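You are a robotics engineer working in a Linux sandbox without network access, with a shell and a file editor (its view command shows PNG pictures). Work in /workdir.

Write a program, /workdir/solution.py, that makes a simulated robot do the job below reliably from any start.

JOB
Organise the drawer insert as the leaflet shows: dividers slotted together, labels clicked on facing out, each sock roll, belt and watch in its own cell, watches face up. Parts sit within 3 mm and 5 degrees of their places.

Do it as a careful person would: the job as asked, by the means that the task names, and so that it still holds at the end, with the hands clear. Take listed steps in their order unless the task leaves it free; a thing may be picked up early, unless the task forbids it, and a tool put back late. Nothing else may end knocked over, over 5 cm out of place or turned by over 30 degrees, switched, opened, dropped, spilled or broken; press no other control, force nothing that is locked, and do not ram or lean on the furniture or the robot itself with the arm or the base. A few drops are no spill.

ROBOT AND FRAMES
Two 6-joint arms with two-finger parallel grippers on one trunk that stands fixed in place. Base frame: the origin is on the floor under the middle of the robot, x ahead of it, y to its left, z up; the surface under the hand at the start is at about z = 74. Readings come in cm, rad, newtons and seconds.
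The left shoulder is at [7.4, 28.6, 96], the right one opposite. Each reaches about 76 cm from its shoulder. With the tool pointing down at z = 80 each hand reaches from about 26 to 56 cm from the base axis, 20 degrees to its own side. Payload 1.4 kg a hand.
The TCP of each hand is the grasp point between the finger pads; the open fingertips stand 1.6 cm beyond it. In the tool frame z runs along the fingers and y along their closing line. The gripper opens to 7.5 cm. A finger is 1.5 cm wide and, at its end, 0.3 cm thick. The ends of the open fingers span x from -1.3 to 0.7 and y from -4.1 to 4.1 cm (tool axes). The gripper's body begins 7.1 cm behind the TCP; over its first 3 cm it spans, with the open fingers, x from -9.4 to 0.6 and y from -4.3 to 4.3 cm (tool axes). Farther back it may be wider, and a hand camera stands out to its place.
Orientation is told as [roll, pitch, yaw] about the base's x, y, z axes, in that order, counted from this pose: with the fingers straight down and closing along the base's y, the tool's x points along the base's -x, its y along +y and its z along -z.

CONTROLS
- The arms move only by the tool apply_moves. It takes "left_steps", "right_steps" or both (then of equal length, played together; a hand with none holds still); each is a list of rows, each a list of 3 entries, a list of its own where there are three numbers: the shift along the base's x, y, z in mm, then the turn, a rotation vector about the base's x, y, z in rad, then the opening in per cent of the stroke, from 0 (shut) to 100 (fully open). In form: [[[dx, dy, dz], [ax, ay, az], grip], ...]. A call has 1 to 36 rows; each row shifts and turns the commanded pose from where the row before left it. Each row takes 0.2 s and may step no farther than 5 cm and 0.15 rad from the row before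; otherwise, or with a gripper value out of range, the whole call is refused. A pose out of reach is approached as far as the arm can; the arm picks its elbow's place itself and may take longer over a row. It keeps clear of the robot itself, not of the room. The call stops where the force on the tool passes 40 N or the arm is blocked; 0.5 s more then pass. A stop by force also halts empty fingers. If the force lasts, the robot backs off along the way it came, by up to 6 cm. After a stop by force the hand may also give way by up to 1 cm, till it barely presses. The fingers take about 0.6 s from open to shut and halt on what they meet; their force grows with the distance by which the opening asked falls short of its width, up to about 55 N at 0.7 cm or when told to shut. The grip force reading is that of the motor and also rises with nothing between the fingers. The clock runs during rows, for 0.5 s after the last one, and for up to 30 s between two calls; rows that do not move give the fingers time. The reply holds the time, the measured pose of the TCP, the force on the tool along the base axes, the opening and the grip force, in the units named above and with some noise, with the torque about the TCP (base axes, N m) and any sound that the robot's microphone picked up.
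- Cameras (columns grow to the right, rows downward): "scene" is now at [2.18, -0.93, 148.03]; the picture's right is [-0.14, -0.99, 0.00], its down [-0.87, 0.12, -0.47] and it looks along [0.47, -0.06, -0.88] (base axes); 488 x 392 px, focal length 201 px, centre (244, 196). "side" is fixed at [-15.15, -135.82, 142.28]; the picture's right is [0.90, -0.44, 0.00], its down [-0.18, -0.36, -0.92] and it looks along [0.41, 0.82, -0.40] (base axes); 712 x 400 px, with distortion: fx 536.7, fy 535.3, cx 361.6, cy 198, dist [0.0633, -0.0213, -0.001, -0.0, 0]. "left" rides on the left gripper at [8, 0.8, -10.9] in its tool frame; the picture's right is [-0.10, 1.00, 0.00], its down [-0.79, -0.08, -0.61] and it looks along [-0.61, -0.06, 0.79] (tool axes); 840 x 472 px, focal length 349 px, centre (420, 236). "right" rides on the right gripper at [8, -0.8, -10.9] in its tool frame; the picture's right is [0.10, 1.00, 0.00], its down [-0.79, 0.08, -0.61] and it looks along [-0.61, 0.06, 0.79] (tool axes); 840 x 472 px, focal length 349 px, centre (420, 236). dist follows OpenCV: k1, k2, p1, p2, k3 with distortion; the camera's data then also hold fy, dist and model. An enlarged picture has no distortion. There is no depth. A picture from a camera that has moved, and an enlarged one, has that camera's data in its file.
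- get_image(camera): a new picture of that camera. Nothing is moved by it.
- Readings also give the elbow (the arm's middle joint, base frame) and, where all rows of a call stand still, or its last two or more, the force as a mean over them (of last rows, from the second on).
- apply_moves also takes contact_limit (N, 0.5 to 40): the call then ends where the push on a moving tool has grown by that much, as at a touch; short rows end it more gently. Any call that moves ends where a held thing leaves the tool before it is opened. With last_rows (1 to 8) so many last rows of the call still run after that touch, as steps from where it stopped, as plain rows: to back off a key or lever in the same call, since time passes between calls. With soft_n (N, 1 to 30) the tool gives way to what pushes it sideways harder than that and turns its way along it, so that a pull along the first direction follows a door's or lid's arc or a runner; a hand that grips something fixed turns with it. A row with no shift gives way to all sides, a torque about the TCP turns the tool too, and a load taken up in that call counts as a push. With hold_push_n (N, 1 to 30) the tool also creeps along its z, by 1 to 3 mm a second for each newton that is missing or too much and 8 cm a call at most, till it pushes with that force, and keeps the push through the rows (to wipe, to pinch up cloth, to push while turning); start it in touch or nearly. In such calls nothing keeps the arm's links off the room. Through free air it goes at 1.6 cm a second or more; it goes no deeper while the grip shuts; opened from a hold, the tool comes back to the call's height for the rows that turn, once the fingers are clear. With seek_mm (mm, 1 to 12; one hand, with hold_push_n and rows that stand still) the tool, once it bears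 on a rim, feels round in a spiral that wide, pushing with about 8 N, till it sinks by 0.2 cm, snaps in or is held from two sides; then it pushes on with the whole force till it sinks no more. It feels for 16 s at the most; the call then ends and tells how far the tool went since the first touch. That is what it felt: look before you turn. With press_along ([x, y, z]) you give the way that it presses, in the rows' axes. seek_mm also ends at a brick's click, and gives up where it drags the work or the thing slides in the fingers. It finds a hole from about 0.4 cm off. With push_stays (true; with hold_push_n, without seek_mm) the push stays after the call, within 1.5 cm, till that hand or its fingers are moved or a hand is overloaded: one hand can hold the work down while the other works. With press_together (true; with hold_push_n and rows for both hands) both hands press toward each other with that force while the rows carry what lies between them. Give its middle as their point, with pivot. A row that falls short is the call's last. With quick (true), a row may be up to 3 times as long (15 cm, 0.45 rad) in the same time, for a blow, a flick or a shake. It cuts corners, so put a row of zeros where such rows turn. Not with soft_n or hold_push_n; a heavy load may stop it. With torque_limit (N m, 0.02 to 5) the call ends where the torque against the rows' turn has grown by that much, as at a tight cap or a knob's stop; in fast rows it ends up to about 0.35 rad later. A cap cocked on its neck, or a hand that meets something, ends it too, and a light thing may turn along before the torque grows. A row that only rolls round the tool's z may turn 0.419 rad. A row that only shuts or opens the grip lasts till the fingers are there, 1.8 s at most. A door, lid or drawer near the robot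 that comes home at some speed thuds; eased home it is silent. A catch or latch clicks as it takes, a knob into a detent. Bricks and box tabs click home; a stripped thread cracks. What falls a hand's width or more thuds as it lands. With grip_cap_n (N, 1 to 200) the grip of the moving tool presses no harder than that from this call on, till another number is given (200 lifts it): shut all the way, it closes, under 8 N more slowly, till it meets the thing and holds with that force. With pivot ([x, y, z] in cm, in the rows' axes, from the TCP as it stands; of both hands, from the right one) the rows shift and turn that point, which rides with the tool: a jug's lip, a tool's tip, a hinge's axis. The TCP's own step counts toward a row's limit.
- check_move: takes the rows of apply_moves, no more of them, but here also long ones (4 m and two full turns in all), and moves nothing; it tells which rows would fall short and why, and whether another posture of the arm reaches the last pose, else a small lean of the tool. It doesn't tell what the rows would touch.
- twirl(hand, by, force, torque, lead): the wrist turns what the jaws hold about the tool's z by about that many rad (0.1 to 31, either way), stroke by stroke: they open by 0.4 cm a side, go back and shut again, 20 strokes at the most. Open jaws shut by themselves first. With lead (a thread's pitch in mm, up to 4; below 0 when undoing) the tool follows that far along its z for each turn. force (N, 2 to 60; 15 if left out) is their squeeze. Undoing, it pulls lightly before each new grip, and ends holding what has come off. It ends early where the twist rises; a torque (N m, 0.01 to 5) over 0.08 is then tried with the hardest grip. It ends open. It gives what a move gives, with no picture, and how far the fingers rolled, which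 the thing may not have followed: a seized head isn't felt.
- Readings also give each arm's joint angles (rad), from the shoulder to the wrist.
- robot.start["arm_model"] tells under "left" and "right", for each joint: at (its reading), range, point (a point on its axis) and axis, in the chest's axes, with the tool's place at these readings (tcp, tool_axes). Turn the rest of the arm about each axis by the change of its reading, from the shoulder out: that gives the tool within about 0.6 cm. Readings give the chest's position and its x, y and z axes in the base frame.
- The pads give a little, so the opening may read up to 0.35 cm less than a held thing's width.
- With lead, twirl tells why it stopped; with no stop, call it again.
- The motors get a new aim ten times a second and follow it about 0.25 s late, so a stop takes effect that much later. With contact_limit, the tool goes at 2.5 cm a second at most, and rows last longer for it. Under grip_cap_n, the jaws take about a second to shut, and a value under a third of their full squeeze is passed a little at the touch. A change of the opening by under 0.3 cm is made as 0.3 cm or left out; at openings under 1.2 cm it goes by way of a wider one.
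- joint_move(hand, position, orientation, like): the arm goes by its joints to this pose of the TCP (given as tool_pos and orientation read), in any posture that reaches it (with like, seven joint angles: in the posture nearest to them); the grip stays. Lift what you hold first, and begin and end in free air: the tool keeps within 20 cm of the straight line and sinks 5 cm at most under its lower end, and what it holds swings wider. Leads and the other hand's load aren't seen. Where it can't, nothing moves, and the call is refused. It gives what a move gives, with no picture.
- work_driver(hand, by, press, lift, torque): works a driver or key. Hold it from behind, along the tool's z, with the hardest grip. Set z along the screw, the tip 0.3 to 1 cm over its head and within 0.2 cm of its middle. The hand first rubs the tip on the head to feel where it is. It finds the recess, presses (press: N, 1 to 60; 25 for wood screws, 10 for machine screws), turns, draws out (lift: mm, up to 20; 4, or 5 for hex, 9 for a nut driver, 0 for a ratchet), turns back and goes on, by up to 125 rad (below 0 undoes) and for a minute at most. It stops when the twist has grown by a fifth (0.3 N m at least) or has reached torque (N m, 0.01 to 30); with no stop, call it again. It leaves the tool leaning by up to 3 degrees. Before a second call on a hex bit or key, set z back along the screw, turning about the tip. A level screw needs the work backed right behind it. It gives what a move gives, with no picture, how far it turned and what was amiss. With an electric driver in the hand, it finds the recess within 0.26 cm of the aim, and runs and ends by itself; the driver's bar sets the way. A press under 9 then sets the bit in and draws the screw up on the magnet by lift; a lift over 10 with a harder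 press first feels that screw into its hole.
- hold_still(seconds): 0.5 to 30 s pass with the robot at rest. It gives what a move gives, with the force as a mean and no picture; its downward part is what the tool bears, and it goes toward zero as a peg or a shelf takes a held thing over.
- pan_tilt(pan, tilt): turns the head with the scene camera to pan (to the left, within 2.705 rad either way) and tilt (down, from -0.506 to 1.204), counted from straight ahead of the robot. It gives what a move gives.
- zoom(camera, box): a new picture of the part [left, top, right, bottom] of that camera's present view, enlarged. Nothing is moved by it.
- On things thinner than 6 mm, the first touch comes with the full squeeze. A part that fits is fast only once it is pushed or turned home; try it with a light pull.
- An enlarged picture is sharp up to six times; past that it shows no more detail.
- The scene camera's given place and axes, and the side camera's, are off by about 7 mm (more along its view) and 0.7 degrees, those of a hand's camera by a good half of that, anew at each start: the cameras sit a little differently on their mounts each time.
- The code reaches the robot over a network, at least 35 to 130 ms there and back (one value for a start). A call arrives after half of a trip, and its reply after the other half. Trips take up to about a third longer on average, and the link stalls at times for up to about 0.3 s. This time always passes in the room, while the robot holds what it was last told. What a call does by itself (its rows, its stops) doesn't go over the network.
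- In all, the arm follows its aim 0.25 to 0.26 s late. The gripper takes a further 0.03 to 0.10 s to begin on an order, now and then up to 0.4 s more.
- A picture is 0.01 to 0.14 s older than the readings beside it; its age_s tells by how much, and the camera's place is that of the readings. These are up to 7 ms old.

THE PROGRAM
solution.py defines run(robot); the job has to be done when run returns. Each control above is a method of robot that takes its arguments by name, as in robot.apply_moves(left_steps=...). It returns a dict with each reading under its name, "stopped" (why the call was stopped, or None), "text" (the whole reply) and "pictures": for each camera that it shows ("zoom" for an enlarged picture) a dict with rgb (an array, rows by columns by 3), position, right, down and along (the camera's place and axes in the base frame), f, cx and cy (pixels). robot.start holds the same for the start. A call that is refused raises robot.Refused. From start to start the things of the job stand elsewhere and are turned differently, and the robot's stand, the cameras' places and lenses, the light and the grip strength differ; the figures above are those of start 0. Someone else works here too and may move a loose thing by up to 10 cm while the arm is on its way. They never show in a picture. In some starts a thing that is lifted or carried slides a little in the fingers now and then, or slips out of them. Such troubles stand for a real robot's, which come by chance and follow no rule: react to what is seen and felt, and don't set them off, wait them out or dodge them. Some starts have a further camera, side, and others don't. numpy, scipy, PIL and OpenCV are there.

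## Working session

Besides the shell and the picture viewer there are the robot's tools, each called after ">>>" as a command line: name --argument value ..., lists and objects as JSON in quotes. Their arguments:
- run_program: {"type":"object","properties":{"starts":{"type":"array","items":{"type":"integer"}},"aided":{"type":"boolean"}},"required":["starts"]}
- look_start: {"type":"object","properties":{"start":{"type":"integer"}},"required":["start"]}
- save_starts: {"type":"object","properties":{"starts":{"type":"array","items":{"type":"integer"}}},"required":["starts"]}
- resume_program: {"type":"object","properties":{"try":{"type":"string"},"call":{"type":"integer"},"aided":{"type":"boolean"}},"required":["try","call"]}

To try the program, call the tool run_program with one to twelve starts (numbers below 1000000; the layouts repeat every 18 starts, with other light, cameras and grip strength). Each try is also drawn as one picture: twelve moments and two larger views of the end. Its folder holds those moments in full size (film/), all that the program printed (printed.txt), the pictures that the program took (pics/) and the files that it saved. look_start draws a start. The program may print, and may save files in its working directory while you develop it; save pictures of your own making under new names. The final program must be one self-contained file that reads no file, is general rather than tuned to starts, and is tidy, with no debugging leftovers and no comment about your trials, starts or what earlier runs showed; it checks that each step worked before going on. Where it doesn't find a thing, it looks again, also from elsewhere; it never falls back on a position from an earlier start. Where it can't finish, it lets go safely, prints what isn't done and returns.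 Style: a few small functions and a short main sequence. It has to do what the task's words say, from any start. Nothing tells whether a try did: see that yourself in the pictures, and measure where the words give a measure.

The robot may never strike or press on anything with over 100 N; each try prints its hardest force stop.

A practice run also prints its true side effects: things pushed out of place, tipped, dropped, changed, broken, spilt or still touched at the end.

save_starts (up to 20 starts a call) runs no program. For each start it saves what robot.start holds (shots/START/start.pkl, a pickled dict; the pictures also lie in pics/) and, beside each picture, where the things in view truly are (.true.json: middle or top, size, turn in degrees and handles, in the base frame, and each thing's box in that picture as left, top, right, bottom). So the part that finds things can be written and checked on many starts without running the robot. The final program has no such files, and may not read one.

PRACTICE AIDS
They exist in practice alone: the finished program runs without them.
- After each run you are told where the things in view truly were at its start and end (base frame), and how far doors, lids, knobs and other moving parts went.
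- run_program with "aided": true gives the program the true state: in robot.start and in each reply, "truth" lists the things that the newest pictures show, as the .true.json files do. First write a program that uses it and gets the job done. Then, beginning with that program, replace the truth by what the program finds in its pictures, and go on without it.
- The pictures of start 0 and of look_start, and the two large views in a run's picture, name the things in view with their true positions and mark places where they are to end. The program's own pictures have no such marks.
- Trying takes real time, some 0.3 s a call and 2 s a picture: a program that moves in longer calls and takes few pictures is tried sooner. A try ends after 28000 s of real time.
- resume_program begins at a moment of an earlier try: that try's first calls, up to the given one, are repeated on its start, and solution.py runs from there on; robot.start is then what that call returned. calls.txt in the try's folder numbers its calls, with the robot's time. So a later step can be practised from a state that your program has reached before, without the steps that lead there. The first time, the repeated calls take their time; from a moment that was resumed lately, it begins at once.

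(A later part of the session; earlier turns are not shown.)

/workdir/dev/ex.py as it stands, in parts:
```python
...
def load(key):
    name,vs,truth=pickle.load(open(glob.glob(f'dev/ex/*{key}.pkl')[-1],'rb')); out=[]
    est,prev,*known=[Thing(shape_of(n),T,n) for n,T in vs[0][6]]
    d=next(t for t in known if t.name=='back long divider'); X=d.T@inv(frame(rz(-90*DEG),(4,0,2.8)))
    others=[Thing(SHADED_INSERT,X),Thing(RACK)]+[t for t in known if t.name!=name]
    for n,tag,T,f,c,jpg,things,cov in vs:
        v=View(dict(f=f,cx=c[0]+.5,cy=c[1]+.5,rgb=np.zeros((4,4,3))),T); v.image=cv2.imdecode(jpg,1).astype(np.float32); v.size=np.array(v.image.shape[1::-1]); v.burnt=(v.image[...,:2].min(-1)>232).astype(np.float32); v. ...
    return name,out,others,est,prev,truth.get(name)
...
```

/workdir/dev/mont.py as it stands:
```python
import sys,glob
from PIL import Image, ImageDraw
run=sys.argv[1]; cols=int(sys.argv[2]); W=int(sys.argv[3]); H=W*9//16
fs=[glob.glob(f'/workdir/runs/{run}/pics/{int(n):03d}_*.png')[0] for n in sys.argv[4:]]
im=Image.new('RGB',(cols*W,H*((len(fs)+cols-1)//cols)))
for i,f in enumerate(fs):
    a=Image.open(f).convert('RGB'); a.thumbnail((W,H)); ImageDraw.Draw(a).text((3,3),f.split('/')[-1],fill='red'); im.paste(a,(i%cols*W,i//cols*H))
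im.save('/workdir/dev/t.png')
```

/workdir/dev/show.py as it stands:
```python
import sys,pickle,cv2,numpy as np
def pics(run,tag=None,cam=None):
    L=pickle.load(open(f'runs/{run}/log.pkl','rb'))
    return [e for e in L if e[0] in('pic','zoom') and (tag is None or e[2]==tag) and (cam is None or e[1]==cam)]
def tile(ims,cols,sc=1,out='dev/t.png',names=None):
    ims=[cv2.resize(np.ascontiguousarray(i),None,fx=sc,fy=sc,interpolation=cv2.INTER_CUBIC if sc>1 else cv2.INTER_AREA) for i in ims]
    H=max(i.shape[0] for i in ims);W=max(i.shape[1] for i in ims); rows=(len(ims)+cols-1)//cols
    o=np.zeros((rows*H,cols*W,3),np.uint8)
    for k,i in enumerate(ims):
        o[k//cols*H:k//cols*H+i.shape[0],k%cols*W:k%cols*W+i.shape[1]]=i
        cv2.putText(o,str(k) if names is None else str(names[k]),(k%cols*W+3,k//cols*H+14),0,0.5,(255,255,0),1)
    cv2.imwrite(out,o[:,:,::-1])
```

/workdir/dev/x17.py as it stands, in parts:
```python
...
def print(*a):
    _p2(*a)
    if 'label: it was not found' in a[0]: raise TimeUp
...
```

View /workdir/runs/058_start221/film.png

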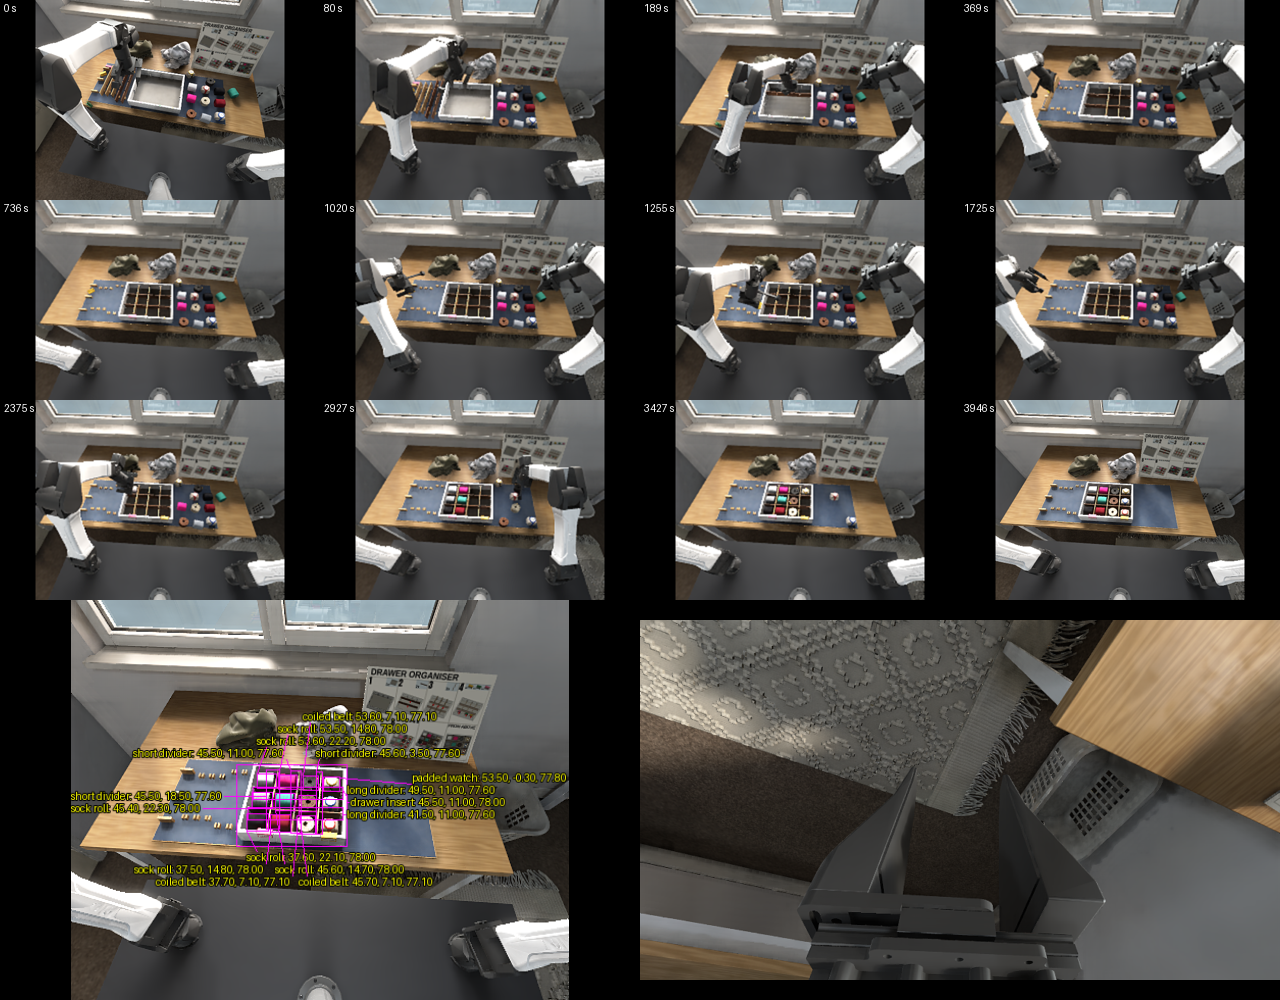

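```bash
cd /workdir; for r in 221 217; do ls runs/058_start$r/pics | grep png | sort -n | sed 's/.png//; s/_left/L/; s/_right/R/; s/_zoom/z/; s/_scene/s/' | sed -n 60,330p | tr '\n' ' '; echo; done; cat src/f_bench.py
```

```text
217z 218L 219z 220z 237L 238z 239z 242L 243z 244z 255z 256L 257z 258z 274L 275z 276z 277z 281z 282z 285L 289L 293L 297R 300L 308z 309L 310z 311z 320z 323L 326L 330L 334L 342z 343L 344z 345z 355z 360z 361z 364L 366L 368L 372R 376L 388z 392L 394L 396L 398L 400L 402L 404L 408L 411L 416z 417z 419L 421L 423L 425L 427L 429L 432L 434L 437L 439L 441L 443L 445L 448L 450L 452L 454L 457L 461L 463L 466R 469L 482z 483L 484z 485z 493z 494L 495z 496z 504z 505L 506z 507z 515z 516L 517z 518z 527L 528z 529z 548z 551L 553L 556L 560L 575z 576L 577z 578z 591z 592L 593z 594z 604z 605L 606z 607z 618z 619L 620z 621z 629L 631z 632z 648z 651L 653L 656L 658L 662L 664L 666L 668L 670L 674L 683z 685L 686z 687z 699z 700L 701z 702z 712z 713L 714z 715z 726z 727L 728z 729z 742L 743z 744z 753z 756L 759L 761L 762z 766z 767z 770L 773L 775L 779L 798z 801L 804L 806L 809R 813L 826L 827z 828z 835z 838L 841L 843L 846L 854z 855L 856z 857z 866z 869L 872L 875L 880L 887z 888L 889z 890z 901z 904L 906L 909L 911L 913L 915L 918L 922L 924L 928z 929z 932L 935L 937L 939L 941L 943L 946L 950L 953L 959R 977z 982L 985L 988L 990L 993L 995L 997L 999L 1001L 1004z 1005z 1008L 1011L 1013L 1020R 1038z 1043L 1046L 1048L 1050L 1053L 1055L 1057L 1059L 1061L 1062z 1065L 1067L 1069L 1071L 1073L 1075L 1078L 1081L 1084L 1085z 1088z 1089z 1090z 1093R 1095R 1097R 1099R 1101R 1104R 1109L 1122z 1123L 1124z 1136z 1139L 1142L 1145L 1146z 1151R 1154R 1156R 
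204z 212z 213L 214z 215z 231L 232z 233z 236L 237z 238z 247z 248L 249z 250z 268L 269z 270z 271z 276z 277z 280L 284L 286L 289L 299z 302L 304L 307L 310R 315L 327z 330L 333L 335L 338L 347L 348z 349z 367z 370L 372L 374L 378L 388z 389L 390z 391z 408z 409L 410z 411z 426z 427L 428z 429z 449z 450L 451z 452z 475L 476z 477z 490z 493L 496L 499L 502L 516L 517z 518z 527z 530L 532L 534L 537L 548z 549L 550z 551z 565z 568L 570L 572L 576L 583z 584L 585z 586z 596z 601z 602z 605L 607L 609L 612R 616L 624z 625L 626z 627z 639z 642L 644L 647L 651L 663z 664L 665z 666z 681z 682L 683z 684z 698z 699L 700z 701z 720z 721L 722z 723z 743z 744L 745z 746z 761z 764L 767L 769L 772L 785z 786L 787z 788z 800z 804z 805z 808L 811L 815L 818R 821L 828z 829L 830z 831z 844z 847L 849L 853L 856L 863z 864L 865z 866z 881z 885z 886z 887z 890R 892R 895R 897R 899R 901R 904R 920z 921R 922z 940z 946L 949L 952L 955L 969z 973L 976L 978L 979z 984R 986R 988R 991R 1007z 1008R 1009z 1031z 1035L 1038L 1041L 1044L 1059z 1062L 1064L 1066L 1067z 1072R 1074R 1077R 1079z 1080z 1081z 1083R 1086R 1088R 1090R 1092R 1094R 1096R 1098R 1101L 1103L 1105L 1108R 1111R 1116R 1118R 1120R 1122R 1123z 1125R 1128R 1131R 1133z 1134z 1135z 1137R 1139R 1141R 1143R 1145R 1147R 1150R 1152R 1155L 1157L 1159L 1162R 1165R 1169R 1171R 1173R 1176R 1177z 1179R 1181R 1183R 1185z 1186z 1187z 1189R 1191R 1193R 1195R 1197R 1199R 1201R 1203R 1206L 1208L 1210L 1212L 1214L 1217L 1221R 1224R 1227R 1228z 1230R 1233R 
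# ---------------------------------------------------------------- the work place

def copies(things):
    return [Thing(t.shape, t.T) for t in things]


def shifted(view, X):
    """Moves a view, with the hand that it sees, by the transform X."""
    for part in [view] + view.cover:
        part.T = X @ part.T


def viewing_poses(arm, point, back):
    """Poses that show a point to an open hand's camera; they also aim short of one that lies far out."""
    home, mount = (arm.calibration.foot[:3, 3] - point) * (1, 1, 0), arm.calibration.mount
    shorts = range(0, 16, 3) if norm(home) > 55 or point[0] > 20 else [0]
    turns = itertools.product(range(-150, 151, 15), (-20, -10, 0, 10, 20, 32, 45), (0, -22, 22, -42, 42))

    def in_sight(target):
        x, y, z = apply(inv(mount), target)
        sight = np.linspace(mount[:3, 3], target, 30)
        return (abs(x) < 0.9 * z and abs(y) < 0.5 * z
                and all(part.distance(sight).min() > 1.1 for part in hand_parts(np.eye(4), 7.5)))

    poses = [hand_pose(point + short * home / norm(home), *np.multiply(angles, DEG)) @ shift(z=-back)
             for angles in turns for short in shorts]
    return [T for T in poses if arm.room(T) > 0.12 and in_sight(apply(inv(T), point))]


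class Bench:
    """What is known of the work place, and the ways to look at it."""

    def __init__(self, robot, dividers, labels, items):
        self.robot, self.dividers, self.labels, self.items = robot, dividers, labels, items
        self.left, self.right = self.arms = Arm(robot, 'left'), Arm(robot, 'right')
        self.parts = dividers + labels + items
        self.insert, self.rack = self.kit = [Thing(INSERT), Thing(RACK)]
        self.unseen, self.limits, self.focus = [UNSEEN], [], np.zeros(3)
        self.head = self.lookout = None

    def things(self, *but):
        """Everything that is known to stand on the table."""
        but += tuple(arm.held for arm in self.arms)
        return [t for t in self.kit + self.parts + self.unseen if t.T is not None and t not in but]

    def scenery(self, *but):
        """What pictures should show: no part whose whereabouts are in doubt."""
        return self.things(*but, *[part for part in self.parts if not part.known]) + self.limits[:1]

    def other(self, arm):
        return self.left if arm is self.right else self.right

    def bounds(self):
        return self.limits + [clutter(*np.round(self.focus[:2]))]

    def obstacles(self, arm):
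        return self.things() + self.bounds() + [Thing(GUARD, self.other(arm).T)]

    def fits(self, arm, T, margin):
        """Whether a hand reaches a pose and has room there."""
        return arm.room(T) > 0.06 and clearance(arm.parts(T), self.obstacles(arm), margin) >= margin

    def travel(self, arm, T, margin=1.5):
        if arm.room(T) < -0.04:
            raise Trouble(f'a pose is out of reach of the {arm.side} arm')
        if arm is self.right:
            self.lookout = None
        arm.swing(arm.calibration.angles(T), self.obstacles(arm), margin)

    def park(self, arm):
        s = 1 if arm is self.left else -1
        goal = angles_for(inv(FEET[arm.side]) @ hand_pose((13, 55 * s, 100), 70 * DEG * s))
        if arm is self.right:
            self.lookout = None
        if abs(goal - arm.q).max() > 0.1:
            arm.swing(goal, self.obstacles(arm) if self.limits else [])

    def make_way(self, arm, watch=False):
        """Takes the other arm aside; the right one can go where its camera watches the insert."""
        if arm is self.right or not watch:
            self.park(self.other(arm))
        elif not self.lookout:
            poses = (hand_pose((x, -37, 25), yaw * DEG, pitch * DEG)
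                     for pitch in (42, 28) for yaw in (80, 68, 56) for x in (-4, 2, -8))
            pose = next((T for T in poses if self.right.room(T) > 0.1), None)
            if pose is None:
                return self.park(self.right)
            self.right.grip(0, 1)
            self.travel(self.right, pose)
            self.lookout = self.look(self.right)

    def picture(self, camera, T):
        """A new view from a camera that is thought to be at this pose, or at a function of its own."""
        picture = self.robot.get_image(camera=camera)['pictures'][camera]
        view = View(picture, T(camera_pose(picture)))
        view.camera, view.picture = camera, picture
        return view

    def enlarged(self, view, point, breadth):
        """A new and sharper view of so many cm around a point of a view whose camera has not moved."""
        half = view.f * breadth / 2 / norm(point - view.T[:3, 3]) * view.size / view.size[0]
        half = np.clip(half, view.size / 12, view.size / 2.2)
        middle = np.clip(view.pixel(np.array(point, float)), half, view.size - half)
        zoom = self.robot.zoom(camera=view.camera, box=np.r_[middle - half, middle + half].tolist())
        zoom = zoom['pictures']['zoom']
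        close = View(zoom, view.T @ inv(camera_pose(view.picture)) @ camera_pose(zoom))
        close.cover = view.cover + [t for arm in self.arms if arm.side != view.camera and self.limits
                                    for t in arm.outline()]
        return close

    def watch(self, point, breadth):
        """Views of a place from the head and, if it is on the lookout, from the right hand."""
        return [self.enlarged(view, point, breadth) for view in (self.head, self.lookout) if view]

    def find_kit(self):
        """Finds the insert and the rack with the head's camera, and from them the arms' feet."""
        for tilt in (1.0, 0.9, 1.1):
            self.robot.pan_tilt(pan=0.05, tilt=tilt)
            view, kit = self.picture('scene', lambda T: shift(-42, 0, -74.8) @ T), copies(self.things(UNSEEN))
            search(view, kit, [], spread([7, 7, 0.7], [0.7, 0.7, 3]), np.zeros(3), 0.7, 8)
            shifted(view, inv(kit[0].T))
            views = [self.enlarged(view, (0, y, 0), 78) for y in (-30, 0, 30)]
            kit = copies(self.things(UNSEEN))
            share = fit(views, kit, [], spread(0.5, 0.5), np.zeros(3))[0]
            log('kit', share)
            if share > 0.62:
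                break
        else:
            raise Trouble('the drawer insert was not found')
        shifted(view, inv(kit[0].T))
        told = camera_pose(view.picture)
        base = frame(rz(gap(told, view.T)[5]), view.T[:3, 3]) @ shift(*-told[:3, 3])
        self.head, self.limits = view, [Thing(PLATFORM, base), Thing(PLATFORM, base @ shift(1.3)), LEAFLET]
        for arm in self.arms:
            arm.calibration.foot = base @ FEET[arm.side]
            arm.update(arm.reply)

    def on_insert(self, T):
        return (abs(apply(inv(self.insert.T), T[:3, 3])[:2]) < (13, 16)).all()

    def follow_insert(self):
        """Measures the insert again; if it has been shifted, its places and contents go along."""
        riders = [t for t in self.things(self.rack, UNSEEN) if self.on_insert(t.T)]
        view, others = self.enlarged(self.head, self.insert.middle(), 56), self.scenery(*riders)
        centre, near, far = self.insert.T[:3, 3], copies(riders), copies(riders)
        share = fit([view], near, others, spread([0.15, 0.15, 0], [0, 0, 0.5]), centre)[0]
        if share < 0.5:
            better = search(view, far, others, spread([4, 4, 0], [0, 0, 10]), centre, 0.6)[0]
            share, near = (better, far) if better > share + 0.15 else (share, near)
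        X = near[0].T @ inv(self.insert.T)
        log('  insert', round(share, 2), gap(np.eye(4), X)[[0, 1, 5]] * [1, 1, 57]); keep(None, 'insert', view, riders[1:])
        if share > 0.5 and norm(apply(X, INSERT.corners) - INSERT.corners).max() > 0.2:
            for thing in riders:
                thing.T = X @ thing.T
            for part in self.parts:
                part.place = X @ part.place
            return X
        return np.eye(4)

    def look(self, arm):
        """A view from a hand's camera, placed by the kit; it also refines the arm's calibration."""
        calibration = arm.calibration
        view = self.picture(arm.side, lambda _: calibration.camera(arm.q, arm.play))
        view.cover, eye = hand_parts(view.T @ inv(calibration.mount), arm.width), view.T[:3, 3]
        rates = calibration.rates(arm.q, arm.play)
        doubt = calibration.doubt(rates)
        blur = norm(pixel_rates(view, apply(view.T, [[0, 0, 28]] * 2), np.eye(2), eye) @ doubt).max()
        marks = self.kit + [d for d in self.dividers if d.known and d is not arm.held]
        kit, others = copies(marks), self.scenery(*marks) + self.other(arm).outline() + arm.parts()[4:]
        view.share, info = fit([view], kit, others, 1.5 * doubt, eye) if blur < 4 else (0.0, None)
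        if view.share < 0.5:
            far = copies(marks)
            share, far_info = search(view, far, others, doubt * max(1.3, 5 / blur), eye, 0.7)
            if share > max(0.55, view.share + 0.15):
                view.share, info, kit = share, far_info, far
        if view.share > 0.35:
            shifted(view, self.insert.T @ inv(kit[0].T))
            calibration.learn(arm.q, arm.play, rates, view.T, info)
            arm.update(arm.reply)
        return view

    def calibrate(self, arm):
        """Shows the kit to a hand's camera in varied postures, the first of them well above it."""
        s = 1 if arm is self.left else -1
        stances = [((-2, 4 * s, 20), -25 * s, 15, 0), ((-6, 14 * s, 20), 15 * s, 5, 0),
                   ((0, 2 * s, 15), -70 * s, 25, 0), ((-4, 8 * s, 14), 30 * s, 20, 15 * s),
                   ((2, 22 * s, 14), -40 * s, 0, -10 * s), ((-9, -4 * s, 13), -95 * s, 20, 0),
                   ((0, 0, 13), 0, 30, 0), ((-4, 16 * s, 12), -80 * s, -10, 0),
                   ((6, -6 * s, 13), -35 * s, 20, 0)]
        calibration, pictures = arm.calibration, []
        for p, *turns in stances:
            poses = [hand_pose(p, *np.add(turns, (0, lean, 0)) * DEG) for lean in (0, 10, 20, 30)]
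            for T in [T for T in poses if self.fits(arm, T, 3)][:1]:
                self.travel(arm, T, 3)
                pictures.append(self.look(arm).picture)
                calibration.renew()
        calibration.mount, share = find_mount(pictures, calibration.mount, arm.width)
        log('mount', arm.side, share, calibration.mount[:3, 3], len(calibration.sightings))
        if len(calibration.sightings) < 4 or share < 0.5:
            raise Trouble(f'the {arm.side} arm could not be calibrated')
        calibration.renew()
        arm.update(arm.reply)

    def inspect(self, point, count=1, back=7.5):
        """Views of a point from the nearer hand's camera: a steep one first, then from other sides."""
        point = np.array(point, float)
        arm = min(self.arms, key=lambda a: norm(a.calibration.foot[:3, 3] - point) - 8 * (a is self.left))
        self.make_way(arm, self.lookout and point[1] > -5)
        if arm.opening < 7.5:
            arm.grip(7.5, 1)
        poses = viewing_poses(arm, point, back)
        eyes = np.array([(T @ arm.calibration.mount)[:3, 3] - point for T in poses]).reshape(-1, 3)
        eyes /= norm(eyes)[:, None]
        merit = eyes[:, 2] - [0.05 * abs(arm.calibration.angles(T, rounds=0) - arm.q).max()
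                              + 0.02 * norm(apply(inv(T), point)[:2]) for T in poses]
        apart, views = np.full(len(poses), 0.6), []
        for _ in range(count):
            for k in np.argsort(-merit - 1.5 * apart):
                sight = point + np.outer(np.arange(3.5, back + 10, 0.3), eyes[k])
                if (self.fits(arm, poses[k], 1.5)
                        and all(t.distance(sight).min() > 0.3 for t in self.kit + self.limits)):
                    self.travel(arm, poses[k])
                    views.append(self.look(arm))
                    apart = np.minimum(apart, norm(eyes - eyes[k]))
                    break
        return [self.balance(view) for view in views]

    def balance(self, view, *but):
        return balance(view, self.scenery(UNSEEN, *but))

    def from_above(self, *points):
        """The head's views of these places, with both arms out of its way."""
        for arm in self.arms:
            self.park(arm)
        return [self.balance(self.enlarged(self.head, point, 60)) for point in points]
```

```bash
cd /workdir; ls runs/058_start221/pics | grep png | sed 's/.png//; s/_left/L/; s/_right/R/; s/_zoom/z/; s/_scene/s/' | sort -n | awk '$1+0>375 && $1+0<700' | tr '\n' ' '; python dev/mont.py 058_start221 4 420 392 404 411 429 445 457 463 469 483 484 485 494 527 551 560 576 577 578 629 674
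```

```text
376L 388z 392L 394L 396L 398L 400L 402L 404L 408L 411L 416z 417z 419L 421L 423L 425L 427L 429L 432L 434L 437L 439L 441L 443L 445L 448L 450L 452L 454L 457L 461L 463L 466R 469L 482z 483L 484z 485z 493z 494L 495z 496z 504z 505L 506z 507z 515z 516L 517z 518z 527L 528z 529z 548z 551L 553L 556L 560L 575z 576L 577z 578z 591z 592L 593z 594z 604z 605L 606z 607z 618z 619L 620z 621z 629L 631z 632z 648z 651L 653L 656L 658L 662L 664L 666L 668L 670L 674L 683z 685L 686z 687z 699z 
```

View /workdir/dev/t.png

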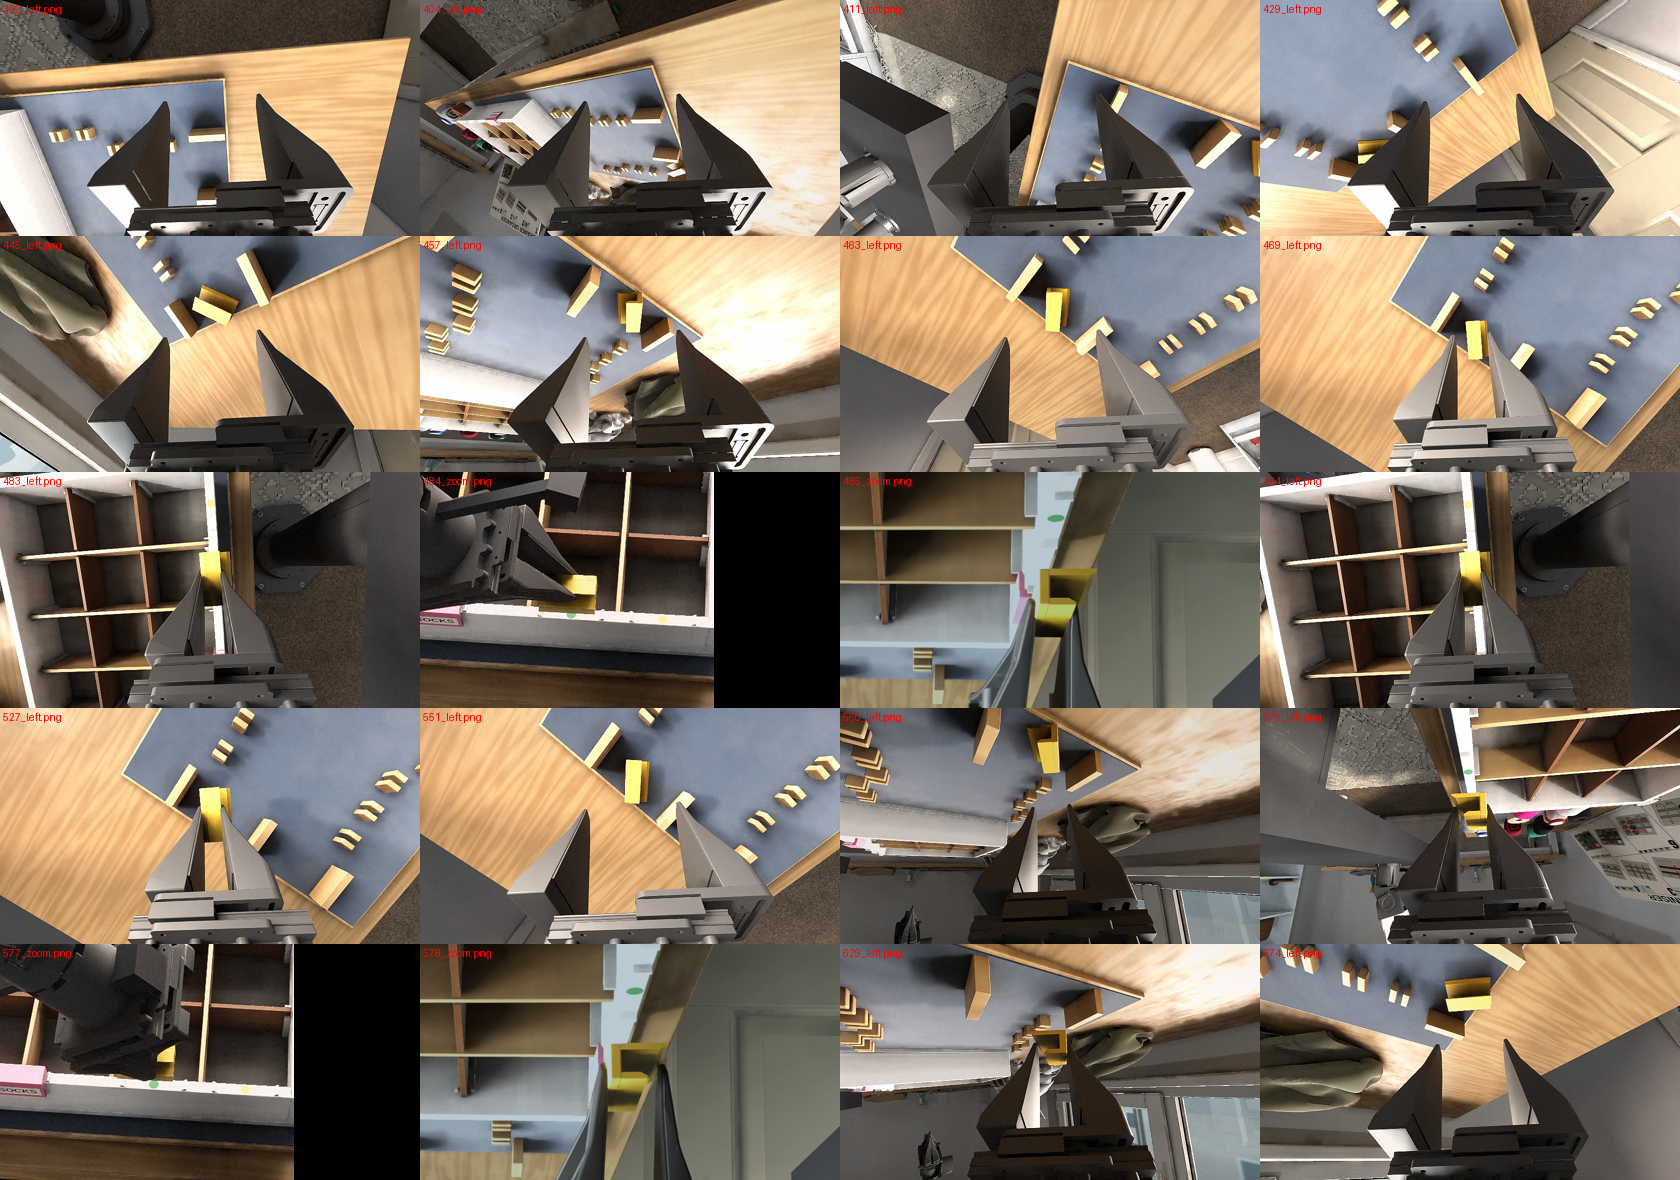

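```bash
cd /workdir; sed -n 374,390p runs/058_start221/calls.txt | tr '\n' ';'; python dev/mont.py 058_start221 4 420 360 364 376 388; cp dev/t.png dev/t1.png; python dev/mont.py 058_start217 4 420 276 289 299 302 315 327 330 338 347 370 378 389 390 391 427 475 493 502 516 517 537 549 550 551 616 625 627 651 664 665 666 722; grep -n "def fit_label" -A48 src/c_vision2.py; grep -n "def label_signs" -A32 src/c_vision2.py
```

```text
374 743.5 s get_image;375 750.8 s apply_moves;376 750.8 s get_image;377 757.1 s apply_moves;378 757.1 s get_image;379 766.8 s apply_moves;380 766.8 s get_image;381 770.7 s apply_moves;382 770.8 s get_image;383 777.0 s apply_moves;384 777.1 s get_image;385 782.0 s apply_moves;386 782.0 s get_image;387 789.9 s apply_moves;388 791.7 s apply_moves;389 791.7 s get_image;390 795.2 s apply_moves;311:def fit_label(views, name, point, others, likely):
312-    """The best fit of the label near a point to these views, and how much better it is than other ones."""
313-    shape, fits = LABELS[name][0], []
314-    seen = {view: signs for view in views for signs in [label_signs(view, name, point)] if signs.max() > 0}
315-    if len(seen) < 2:
316-        return Fit(0.0, 0.0, None), 0.0
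317-
318-    def consider(T, afar):
319-        label = Thing(shape, T)
320-        if afar:
321-            match(list(seen), [label], others, spread(0.2, 8), label.middle())
322-        share = fit(list(seen), [label], others, spread(0.1, 3), label.middle())[0]
323-        covered = np.mean([agreement(view, signs, label, others) for view, signs in seen.items()])
324-        afloat = max(0, abs(clearance([label], others)) - 0.1)
325-        fits.append(Fit(share + covered - afloat - 0.04 * afar + 0.15 * (T is likely), share, label.T))
326-        return max(fits, key=lambda f: f.merit)
327-
328-    for T, afar in itertools.product(outline_poses(seen, shape, point) + [likely] * (likely is not None), (0, 1)):
329-        best = consider(T, afar)
330-    if best.merit < 1.45:
331-        middle, T = Thing(shape).middle(), best.T
332-        for turn, flip in itertools.product((0, 90, 180, 270), (0, 180)):
333-            best = consider(T @ frame(ry(turn * DEG) @ rz(flip * DEG), middle) @ shift(*-middle), 1)
334-    log('   fit_label', round(best.merit, 2))
335-    return best, best.merit - max([0] + [f.merit for f in fits if norm(gap(f.T, best.T)[3:]) > 0.5])
336-
337-
338-def centre_coil(view, T, pitch=0.35):
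339-    """A belt's pose, centred on the spiral of its grooves where they show; its outline is lopsided."""
340-    radius, angle = mesh(np.arange(1.0, 2.3, 0.07), np.arange(0, 360, 6) * DEG).T
341-    offsets, shade = mesh(*[np.arange(-0.36, 0.37, 0.03)] * 2), np.log(view.image.mean(-1) + 12)
342-    top = np.insert(offsets[:, None] + radius[:, None] * np.c_[np.cos(angle), np.sin(angle)], 2, 3, axis=-1)
343-    grooves = sample(shade - cv2.GaussianBlur(shade, (0, 0), 2), view.pixel(apply(T, top))).clip(-0.05, 0.05)
344-    spirals = np.exp(1j * (2 * np.pi * radius[:, None] / pitch + np.outer(angle, (1, -1))))
345-    likeness = abs(grooves @ spirals).max(1) / (norm(grooves) * np.sqrt(len(radius)) + 1e-6)
346-    log('   coil', round(likeness.max(), 2), offsets[likeness.argmax()])
347-    return T @ shift(*offsets[likeness.argmax()]) if likeness.max() > 0.35 else T
261:def label_signs(view, name, point):
262-    """A map of what speaks for a label near a point: 1 on it, -1 off it, 0 where glare hides which."""
263-    near = 4 * view.f / norm(point - view.T[:3, 3])
264-    own = np.zeros(view.burnt.shape, bool)
265-    for *_, uv in label_blobs(view, name, apply(inv(view.T), point)[2]):
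266-        own[uv[:, 1], uv[:, 0]] = norm(uv.mean(0) - view.pixel(point)) < near
267-
268-    def joined(more):
269-        index = cv2.connectedComponents(cv2.dilate(np.uint8(own | more), np.ones((5, 5))))[1]
270-        return (own | more) & np.isin(index, np.unique(index[own]))
271-
272-    strongest = np.argsort(LABELS[name][0].solids[0][1])[1:]
273-    burnt = view.image[..., strongest].min(-1) > 0.92 * view.white
274-    mat = cv2.erode(np.uint8(norm(view.known[..., :3] - tones(MAT)) < 0.01), np.ones((3, 3)))
275-    mat = np.kron(mat, np.ones((4, 4)))[:len(own), :own.shape[1]] > 0
276-    blank = cv2.morphologyEx(np.uint8(burnt), cv2.MORPH_OPEN, np.ones((int(near / 8) | 1,) * 2))
277-    own = joined((blank > 0) & mat)                 # glare on a plain face, but not the lettered field
278-    return own * np.float32(1) + joined(burnt) - 1
279-
280-
281-def agreement(view, signs, thing, others):
282-    """How well a label's visible part, but not its white text field, covers the signs for it; up to 1."""
283-    outline = view.pixel(apply(thing.T, thing.shape.corners)).clip(0, view.size)
284-    uv = mesh(*[np.arange(low, high + 1, 2) for low, high in zip(outline.min(0), outline.max(0))])
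285-    _, colour, index = cast(view, [thing] + others, uv)
286-    weight = (index == 0) * np.where(np.ptp(colour, axis=1) < 0.15, -1, 4)
287-    return sample(signs, uv) @ weight / max((signs > 0).sum(), weight.sum() / 2)
288-
289-
290-def outline_poses(seen, shape, point):
291-    """Six poses near a point in which a shape's outline fits the signs for it in each view."""
292-    corners, ways = shape.corners[ConvexHull(shape.corners).vertices], rounded(1, 1, 2, 24)
293-    inner, outer = [np.array([(np.argwhere(signs >= sign)[:, ::-1] @ ways.T).max(0) + 0.5
```

View /workdir/dev/t1.png

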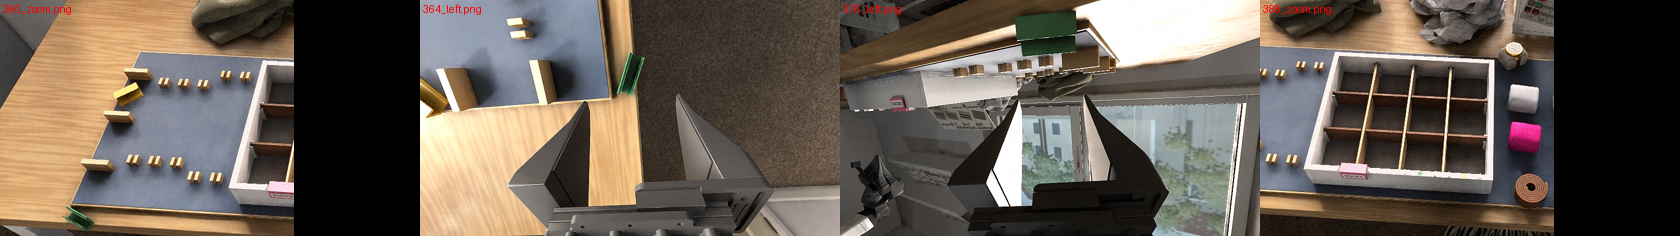

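View /workdir/dev/t.png

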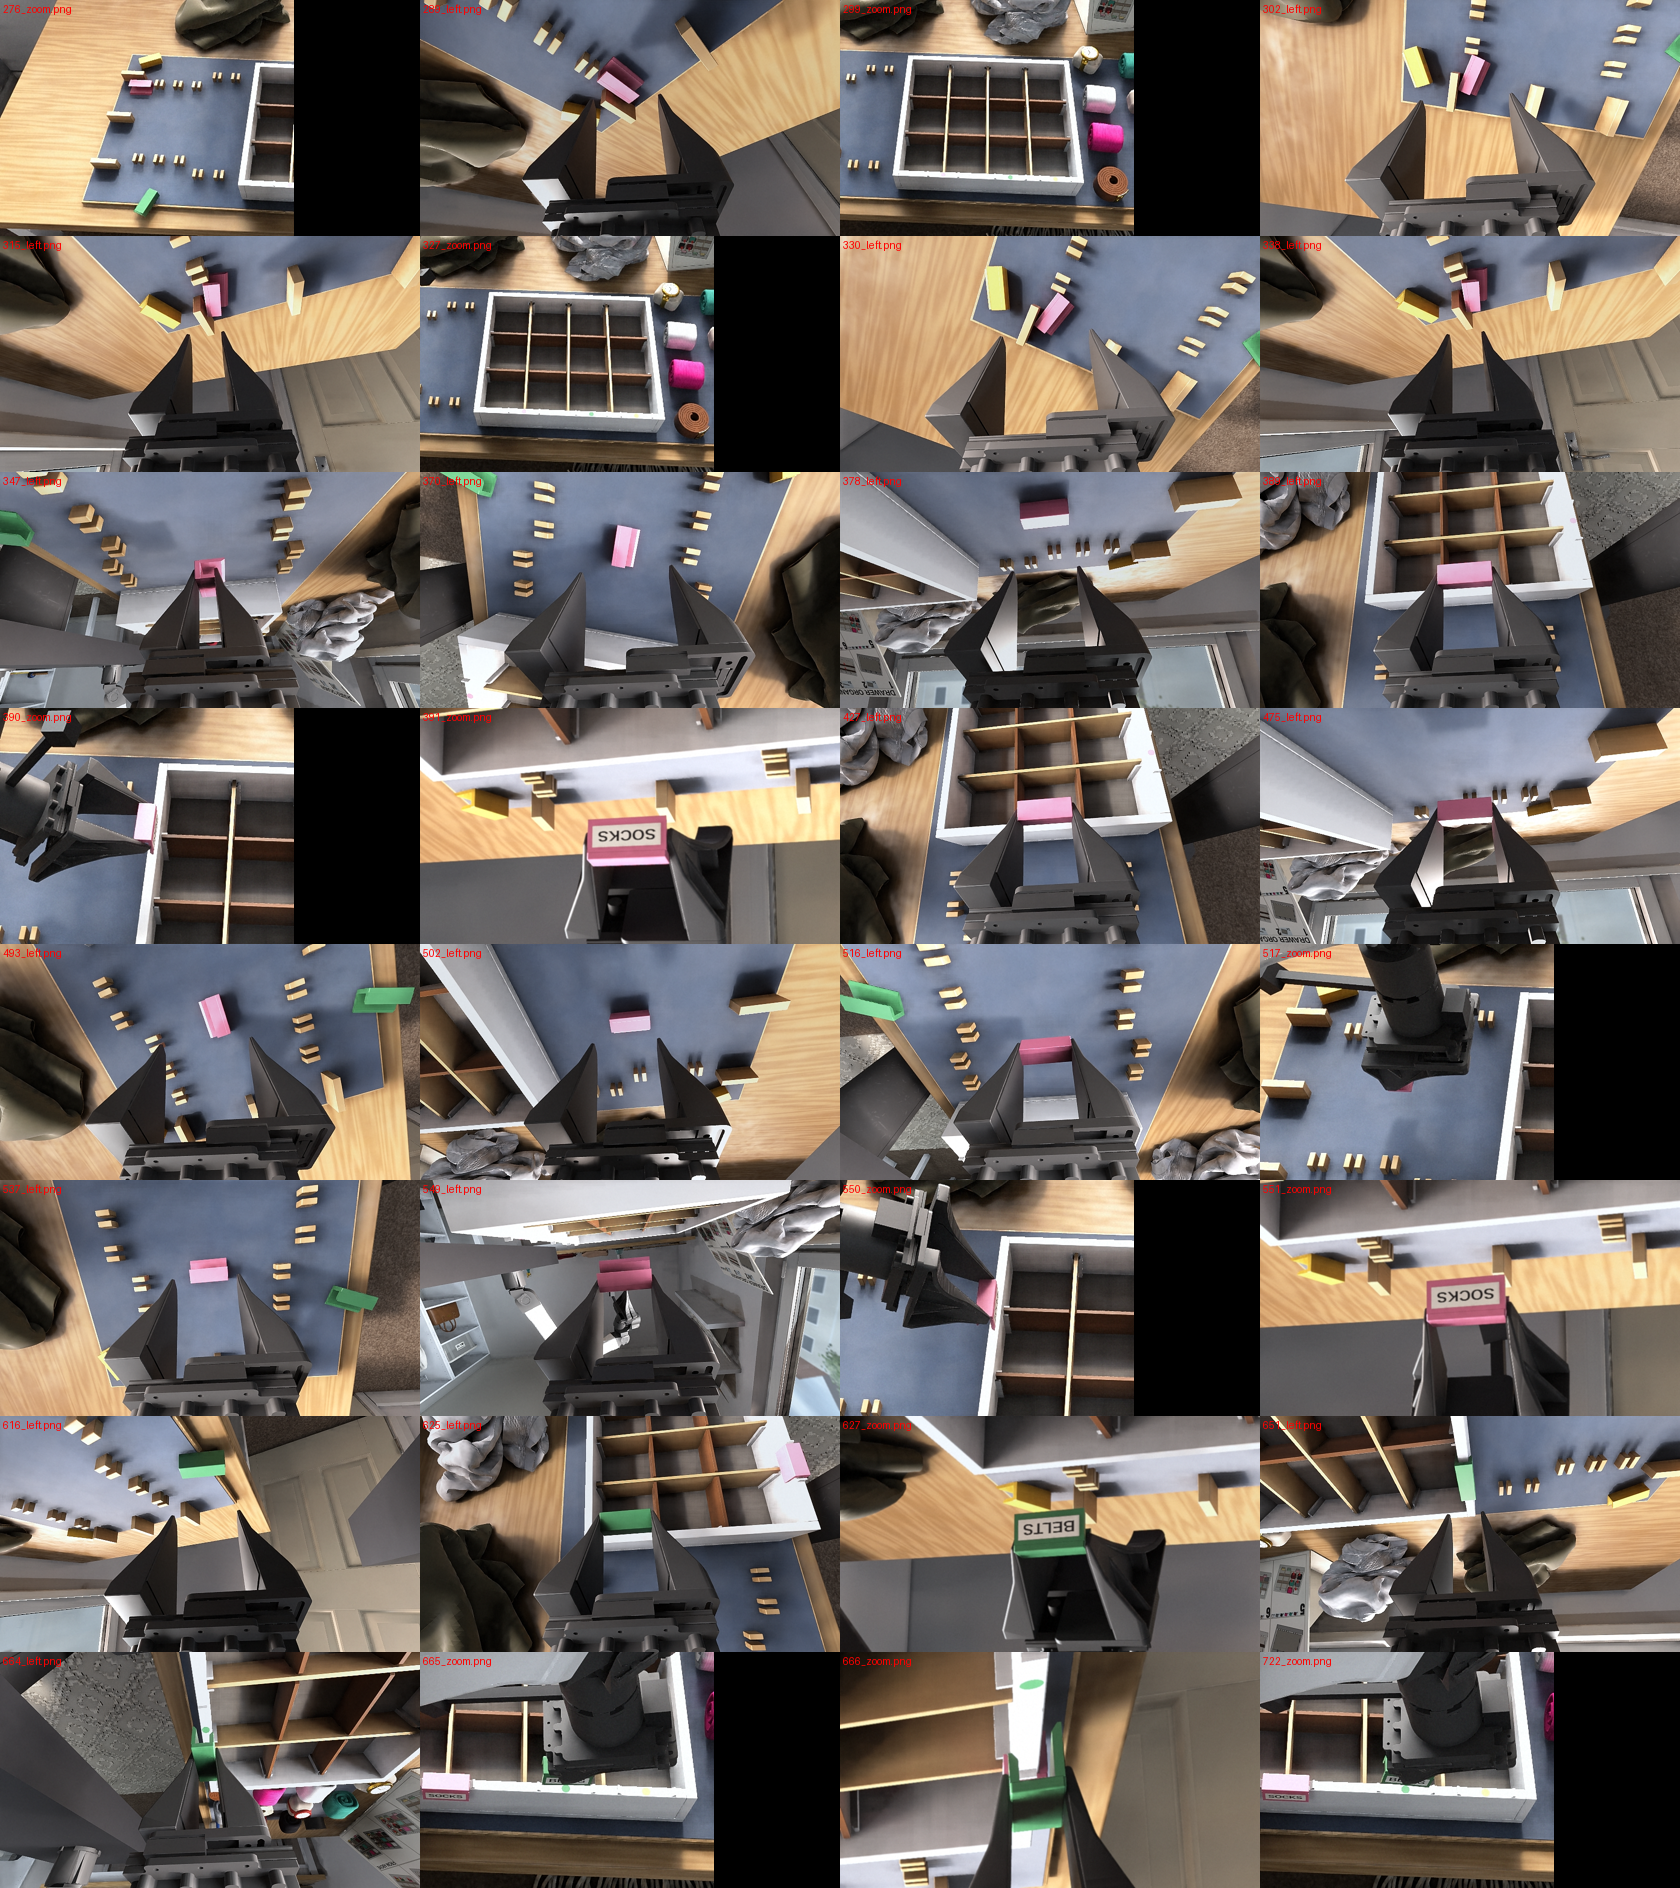

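```bash
cd /workdir; cat runs/058_start217/pics/299_zoom.json | head -c 700; echo; cat dev/lib.py | head -40; python - <<'E'
import json,glob,numpy as np
fs=sorted(glob.glob('runs/058_start217/pics/*_zoom.json'),key=lambda f:int(f.split('/')[-1].split('_')[0]))
ref=json.load(open('runs/058_start217/pics/299_zoom.json'))
last=None
for f in fs:
    j=json.load(open(f))
    if abs(j['f']/ref['f']-1)<0.03 and np.allclose(j['position'],ref['position'],atol=.5) and np.dot(j['along'],ref['along'])>0.998:
        k=(round(j['f'],1),tuple(np.round(j['along'],4)),round(j['cx'],1),round(j['cy'],1))
        n=f.split('/')[-1].split('_')[0]
        if k!=last: print('\n',k,end=' ')
        print(n,end=' '); last=k
E
ls runs/058_start217/pics | head -14
```

```text
{"position": [2.81, 0.38, 148.61], "right": [0.0513, -0.9987, 0.0], "down": [-0.8395, -0.0431, -0.5416], "along": [0.5409, 0.0278, -0.8406], "f": 715.3, "cx": 195.4, "cy": 177.7, "age_s": 0.038}
import sys,pickle,glob,json,time,os
os.chdir('/workdir'); sys.path.insert(0,'/workdir/dev')
for _f in sorted(glob.glob('/workdir/src/[a-y]_*.py')): exec(compile(open(_f).read(),_f,'exec'))
from show import pics,tile
from scipy.optimize import least_squares
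np.set_printoptions(precision=2,suppress=True,linewidth=170)
def load_pic(path):
    p=json.load(open(path+'.json')); p['rgb']=cv2.imread(path+'.png')[:,:,::-1].copy(); return p
def overlay(view,movers,others=[],sc=1,col=(255,0,0),im=None,gamma=0.75):
    if im is None: im=cv2.resize((255*(view.image/255)**gamma).astype(np.uint8),None,fx=sc,fy=sc,interpolation=cv2.INTER_CUBIC)
    P=expected_edges(view,movers,others,3000)[0]
    for u in (view.pixel(P)+0.5)*sc-0.5: cv2.circle(im,tuple(int(x) for x in np.round(u*16)),11,col,-1,cv2.LINE_AA,4)
    return im
def render(view,things,k=2):
    W,H=view.size//k; uv=np.stack(np.meshgrid(np.arange(W),np.arange(H)),-1).reshape(-1,2)*float(k)
    return (np.exp(cast(view,things,uv)[1])-12).clip(0,255).reshape(H,W,3).astype(np.uint8)
def views(run,want=lambda n,tag:True):
    out=[]
    for n,tag,T,f,c,jpg,things,*cov in pickle.load(open(glob.glob(f'runs/{run}*')[0]+'/views.pkl','rb')):
        if not want(n,tag): continue
        v=View(dict(f=f,cx=c[0]+.5,cy=c[1]+.5,rgb=np.zeros((4,4,3))),T); v.image=cv2.imdecode(jpg,1).astype(np.float32); v.size=np.array(v.image.shape[1::-1]); v.white=np.percentile(v.image[::2,::2].max(-1),99.9).clip(205,250); v.burnt=(v.image[...,:2].min(-1)>.93*v.white).astype(np.float32); v.n,v.tag,v.things=n,tag,things; v.cover=[Thing(cshape(sol),U) for U,sol in cov[0]] if cov else []; out.append(v)
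    return out
KIT=Shape(insert_solids()+rack_solids())
def rack(): return [Thing(KIT)]+[Thing(LONG if y<26 else SHORT,shift(2,y,2)) for y in RACK_Y]
def found(v,movers,others=[],sc=1):
    im=cv2.resize((255*(v.image/255)**0.8).astype(np.uint8),None,fx=sc,fy=sc,interpolation=cv2.INTER_CUBIC)
    P,N,C=expected_edges(v,movers,others,2000)
    if len(P)>1:
        e,cl=measure_edges(v,P,N,C,2); ok=cl*(abs(((e-v.pixel(P))*N).sum(1))<1.2)
        for u,o in zip((v.pixel(P)+.5)*sc-.5,ok): cv2.circle(im,tuple(int(x) for x in np.round(u*16)),18,(int(255*(1-o)),int(200*o),0),-1,cv2.LINE_AA,4)
    return im

_CS={}
def cshape(sol):
    k=np.vstack(sol).tobytes()
    if k not in _CS: _CS[k]=Shape([(c,BLACK) for c in sol],50)
    return _CS[k]
def shape_of(n): return LABELS[n][0] if n in LABELS else ITEMS[n][0] if n in ITEMS else LONG if 'long' in n else SHORT
def things_of(v): return [Thing(shape_of(n),T,n) for n,T in v.things]
def log(*a): pass

 (715.3, (np.float64(0.5409), np.float64(0.0278), np.float64(-0.8406)), 195.4, 177.7) 091 137 174 212 247 271 299 
 (715.8, (np.float64(0.5409), np.float64(0.0278), np.float64(-0.8406)), 196.9, 178.8) 327 367 388 408 426 449 490 527 548 565 583 596 
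 (712.6, (np.float64(0.5409), np.float64(0.0278), np.float64(-0.8406)), 197.8, 173.6) 624 639 663 681 698 720 743 761 785 800 828 844 863 881 887 920 940 969 979 1007 1031 1059 1067 1081 1123 1135 1177 1187 1228 1242 1284 1299 1366 1387 1420 1444 1471 1480 1515 1539 1550 1565 1623 1651 1679 1704 1728 1736 1773 1800 1835 1873 1903 1941 1979 2005 2031 2054 2066 2113 2142 2163 2193 2224 2232 2255 2271 2301 2336 2365 2391 2401 2402 000_left.json
000_left.png
000_right.json
000_right.png
000_scene.json
000_scene.png
000_side.json
000_side.png
005_scene.json
005_scene.png
006_zoom.json
006_zoom.png
007_zoom.json
007_zoom.png
```

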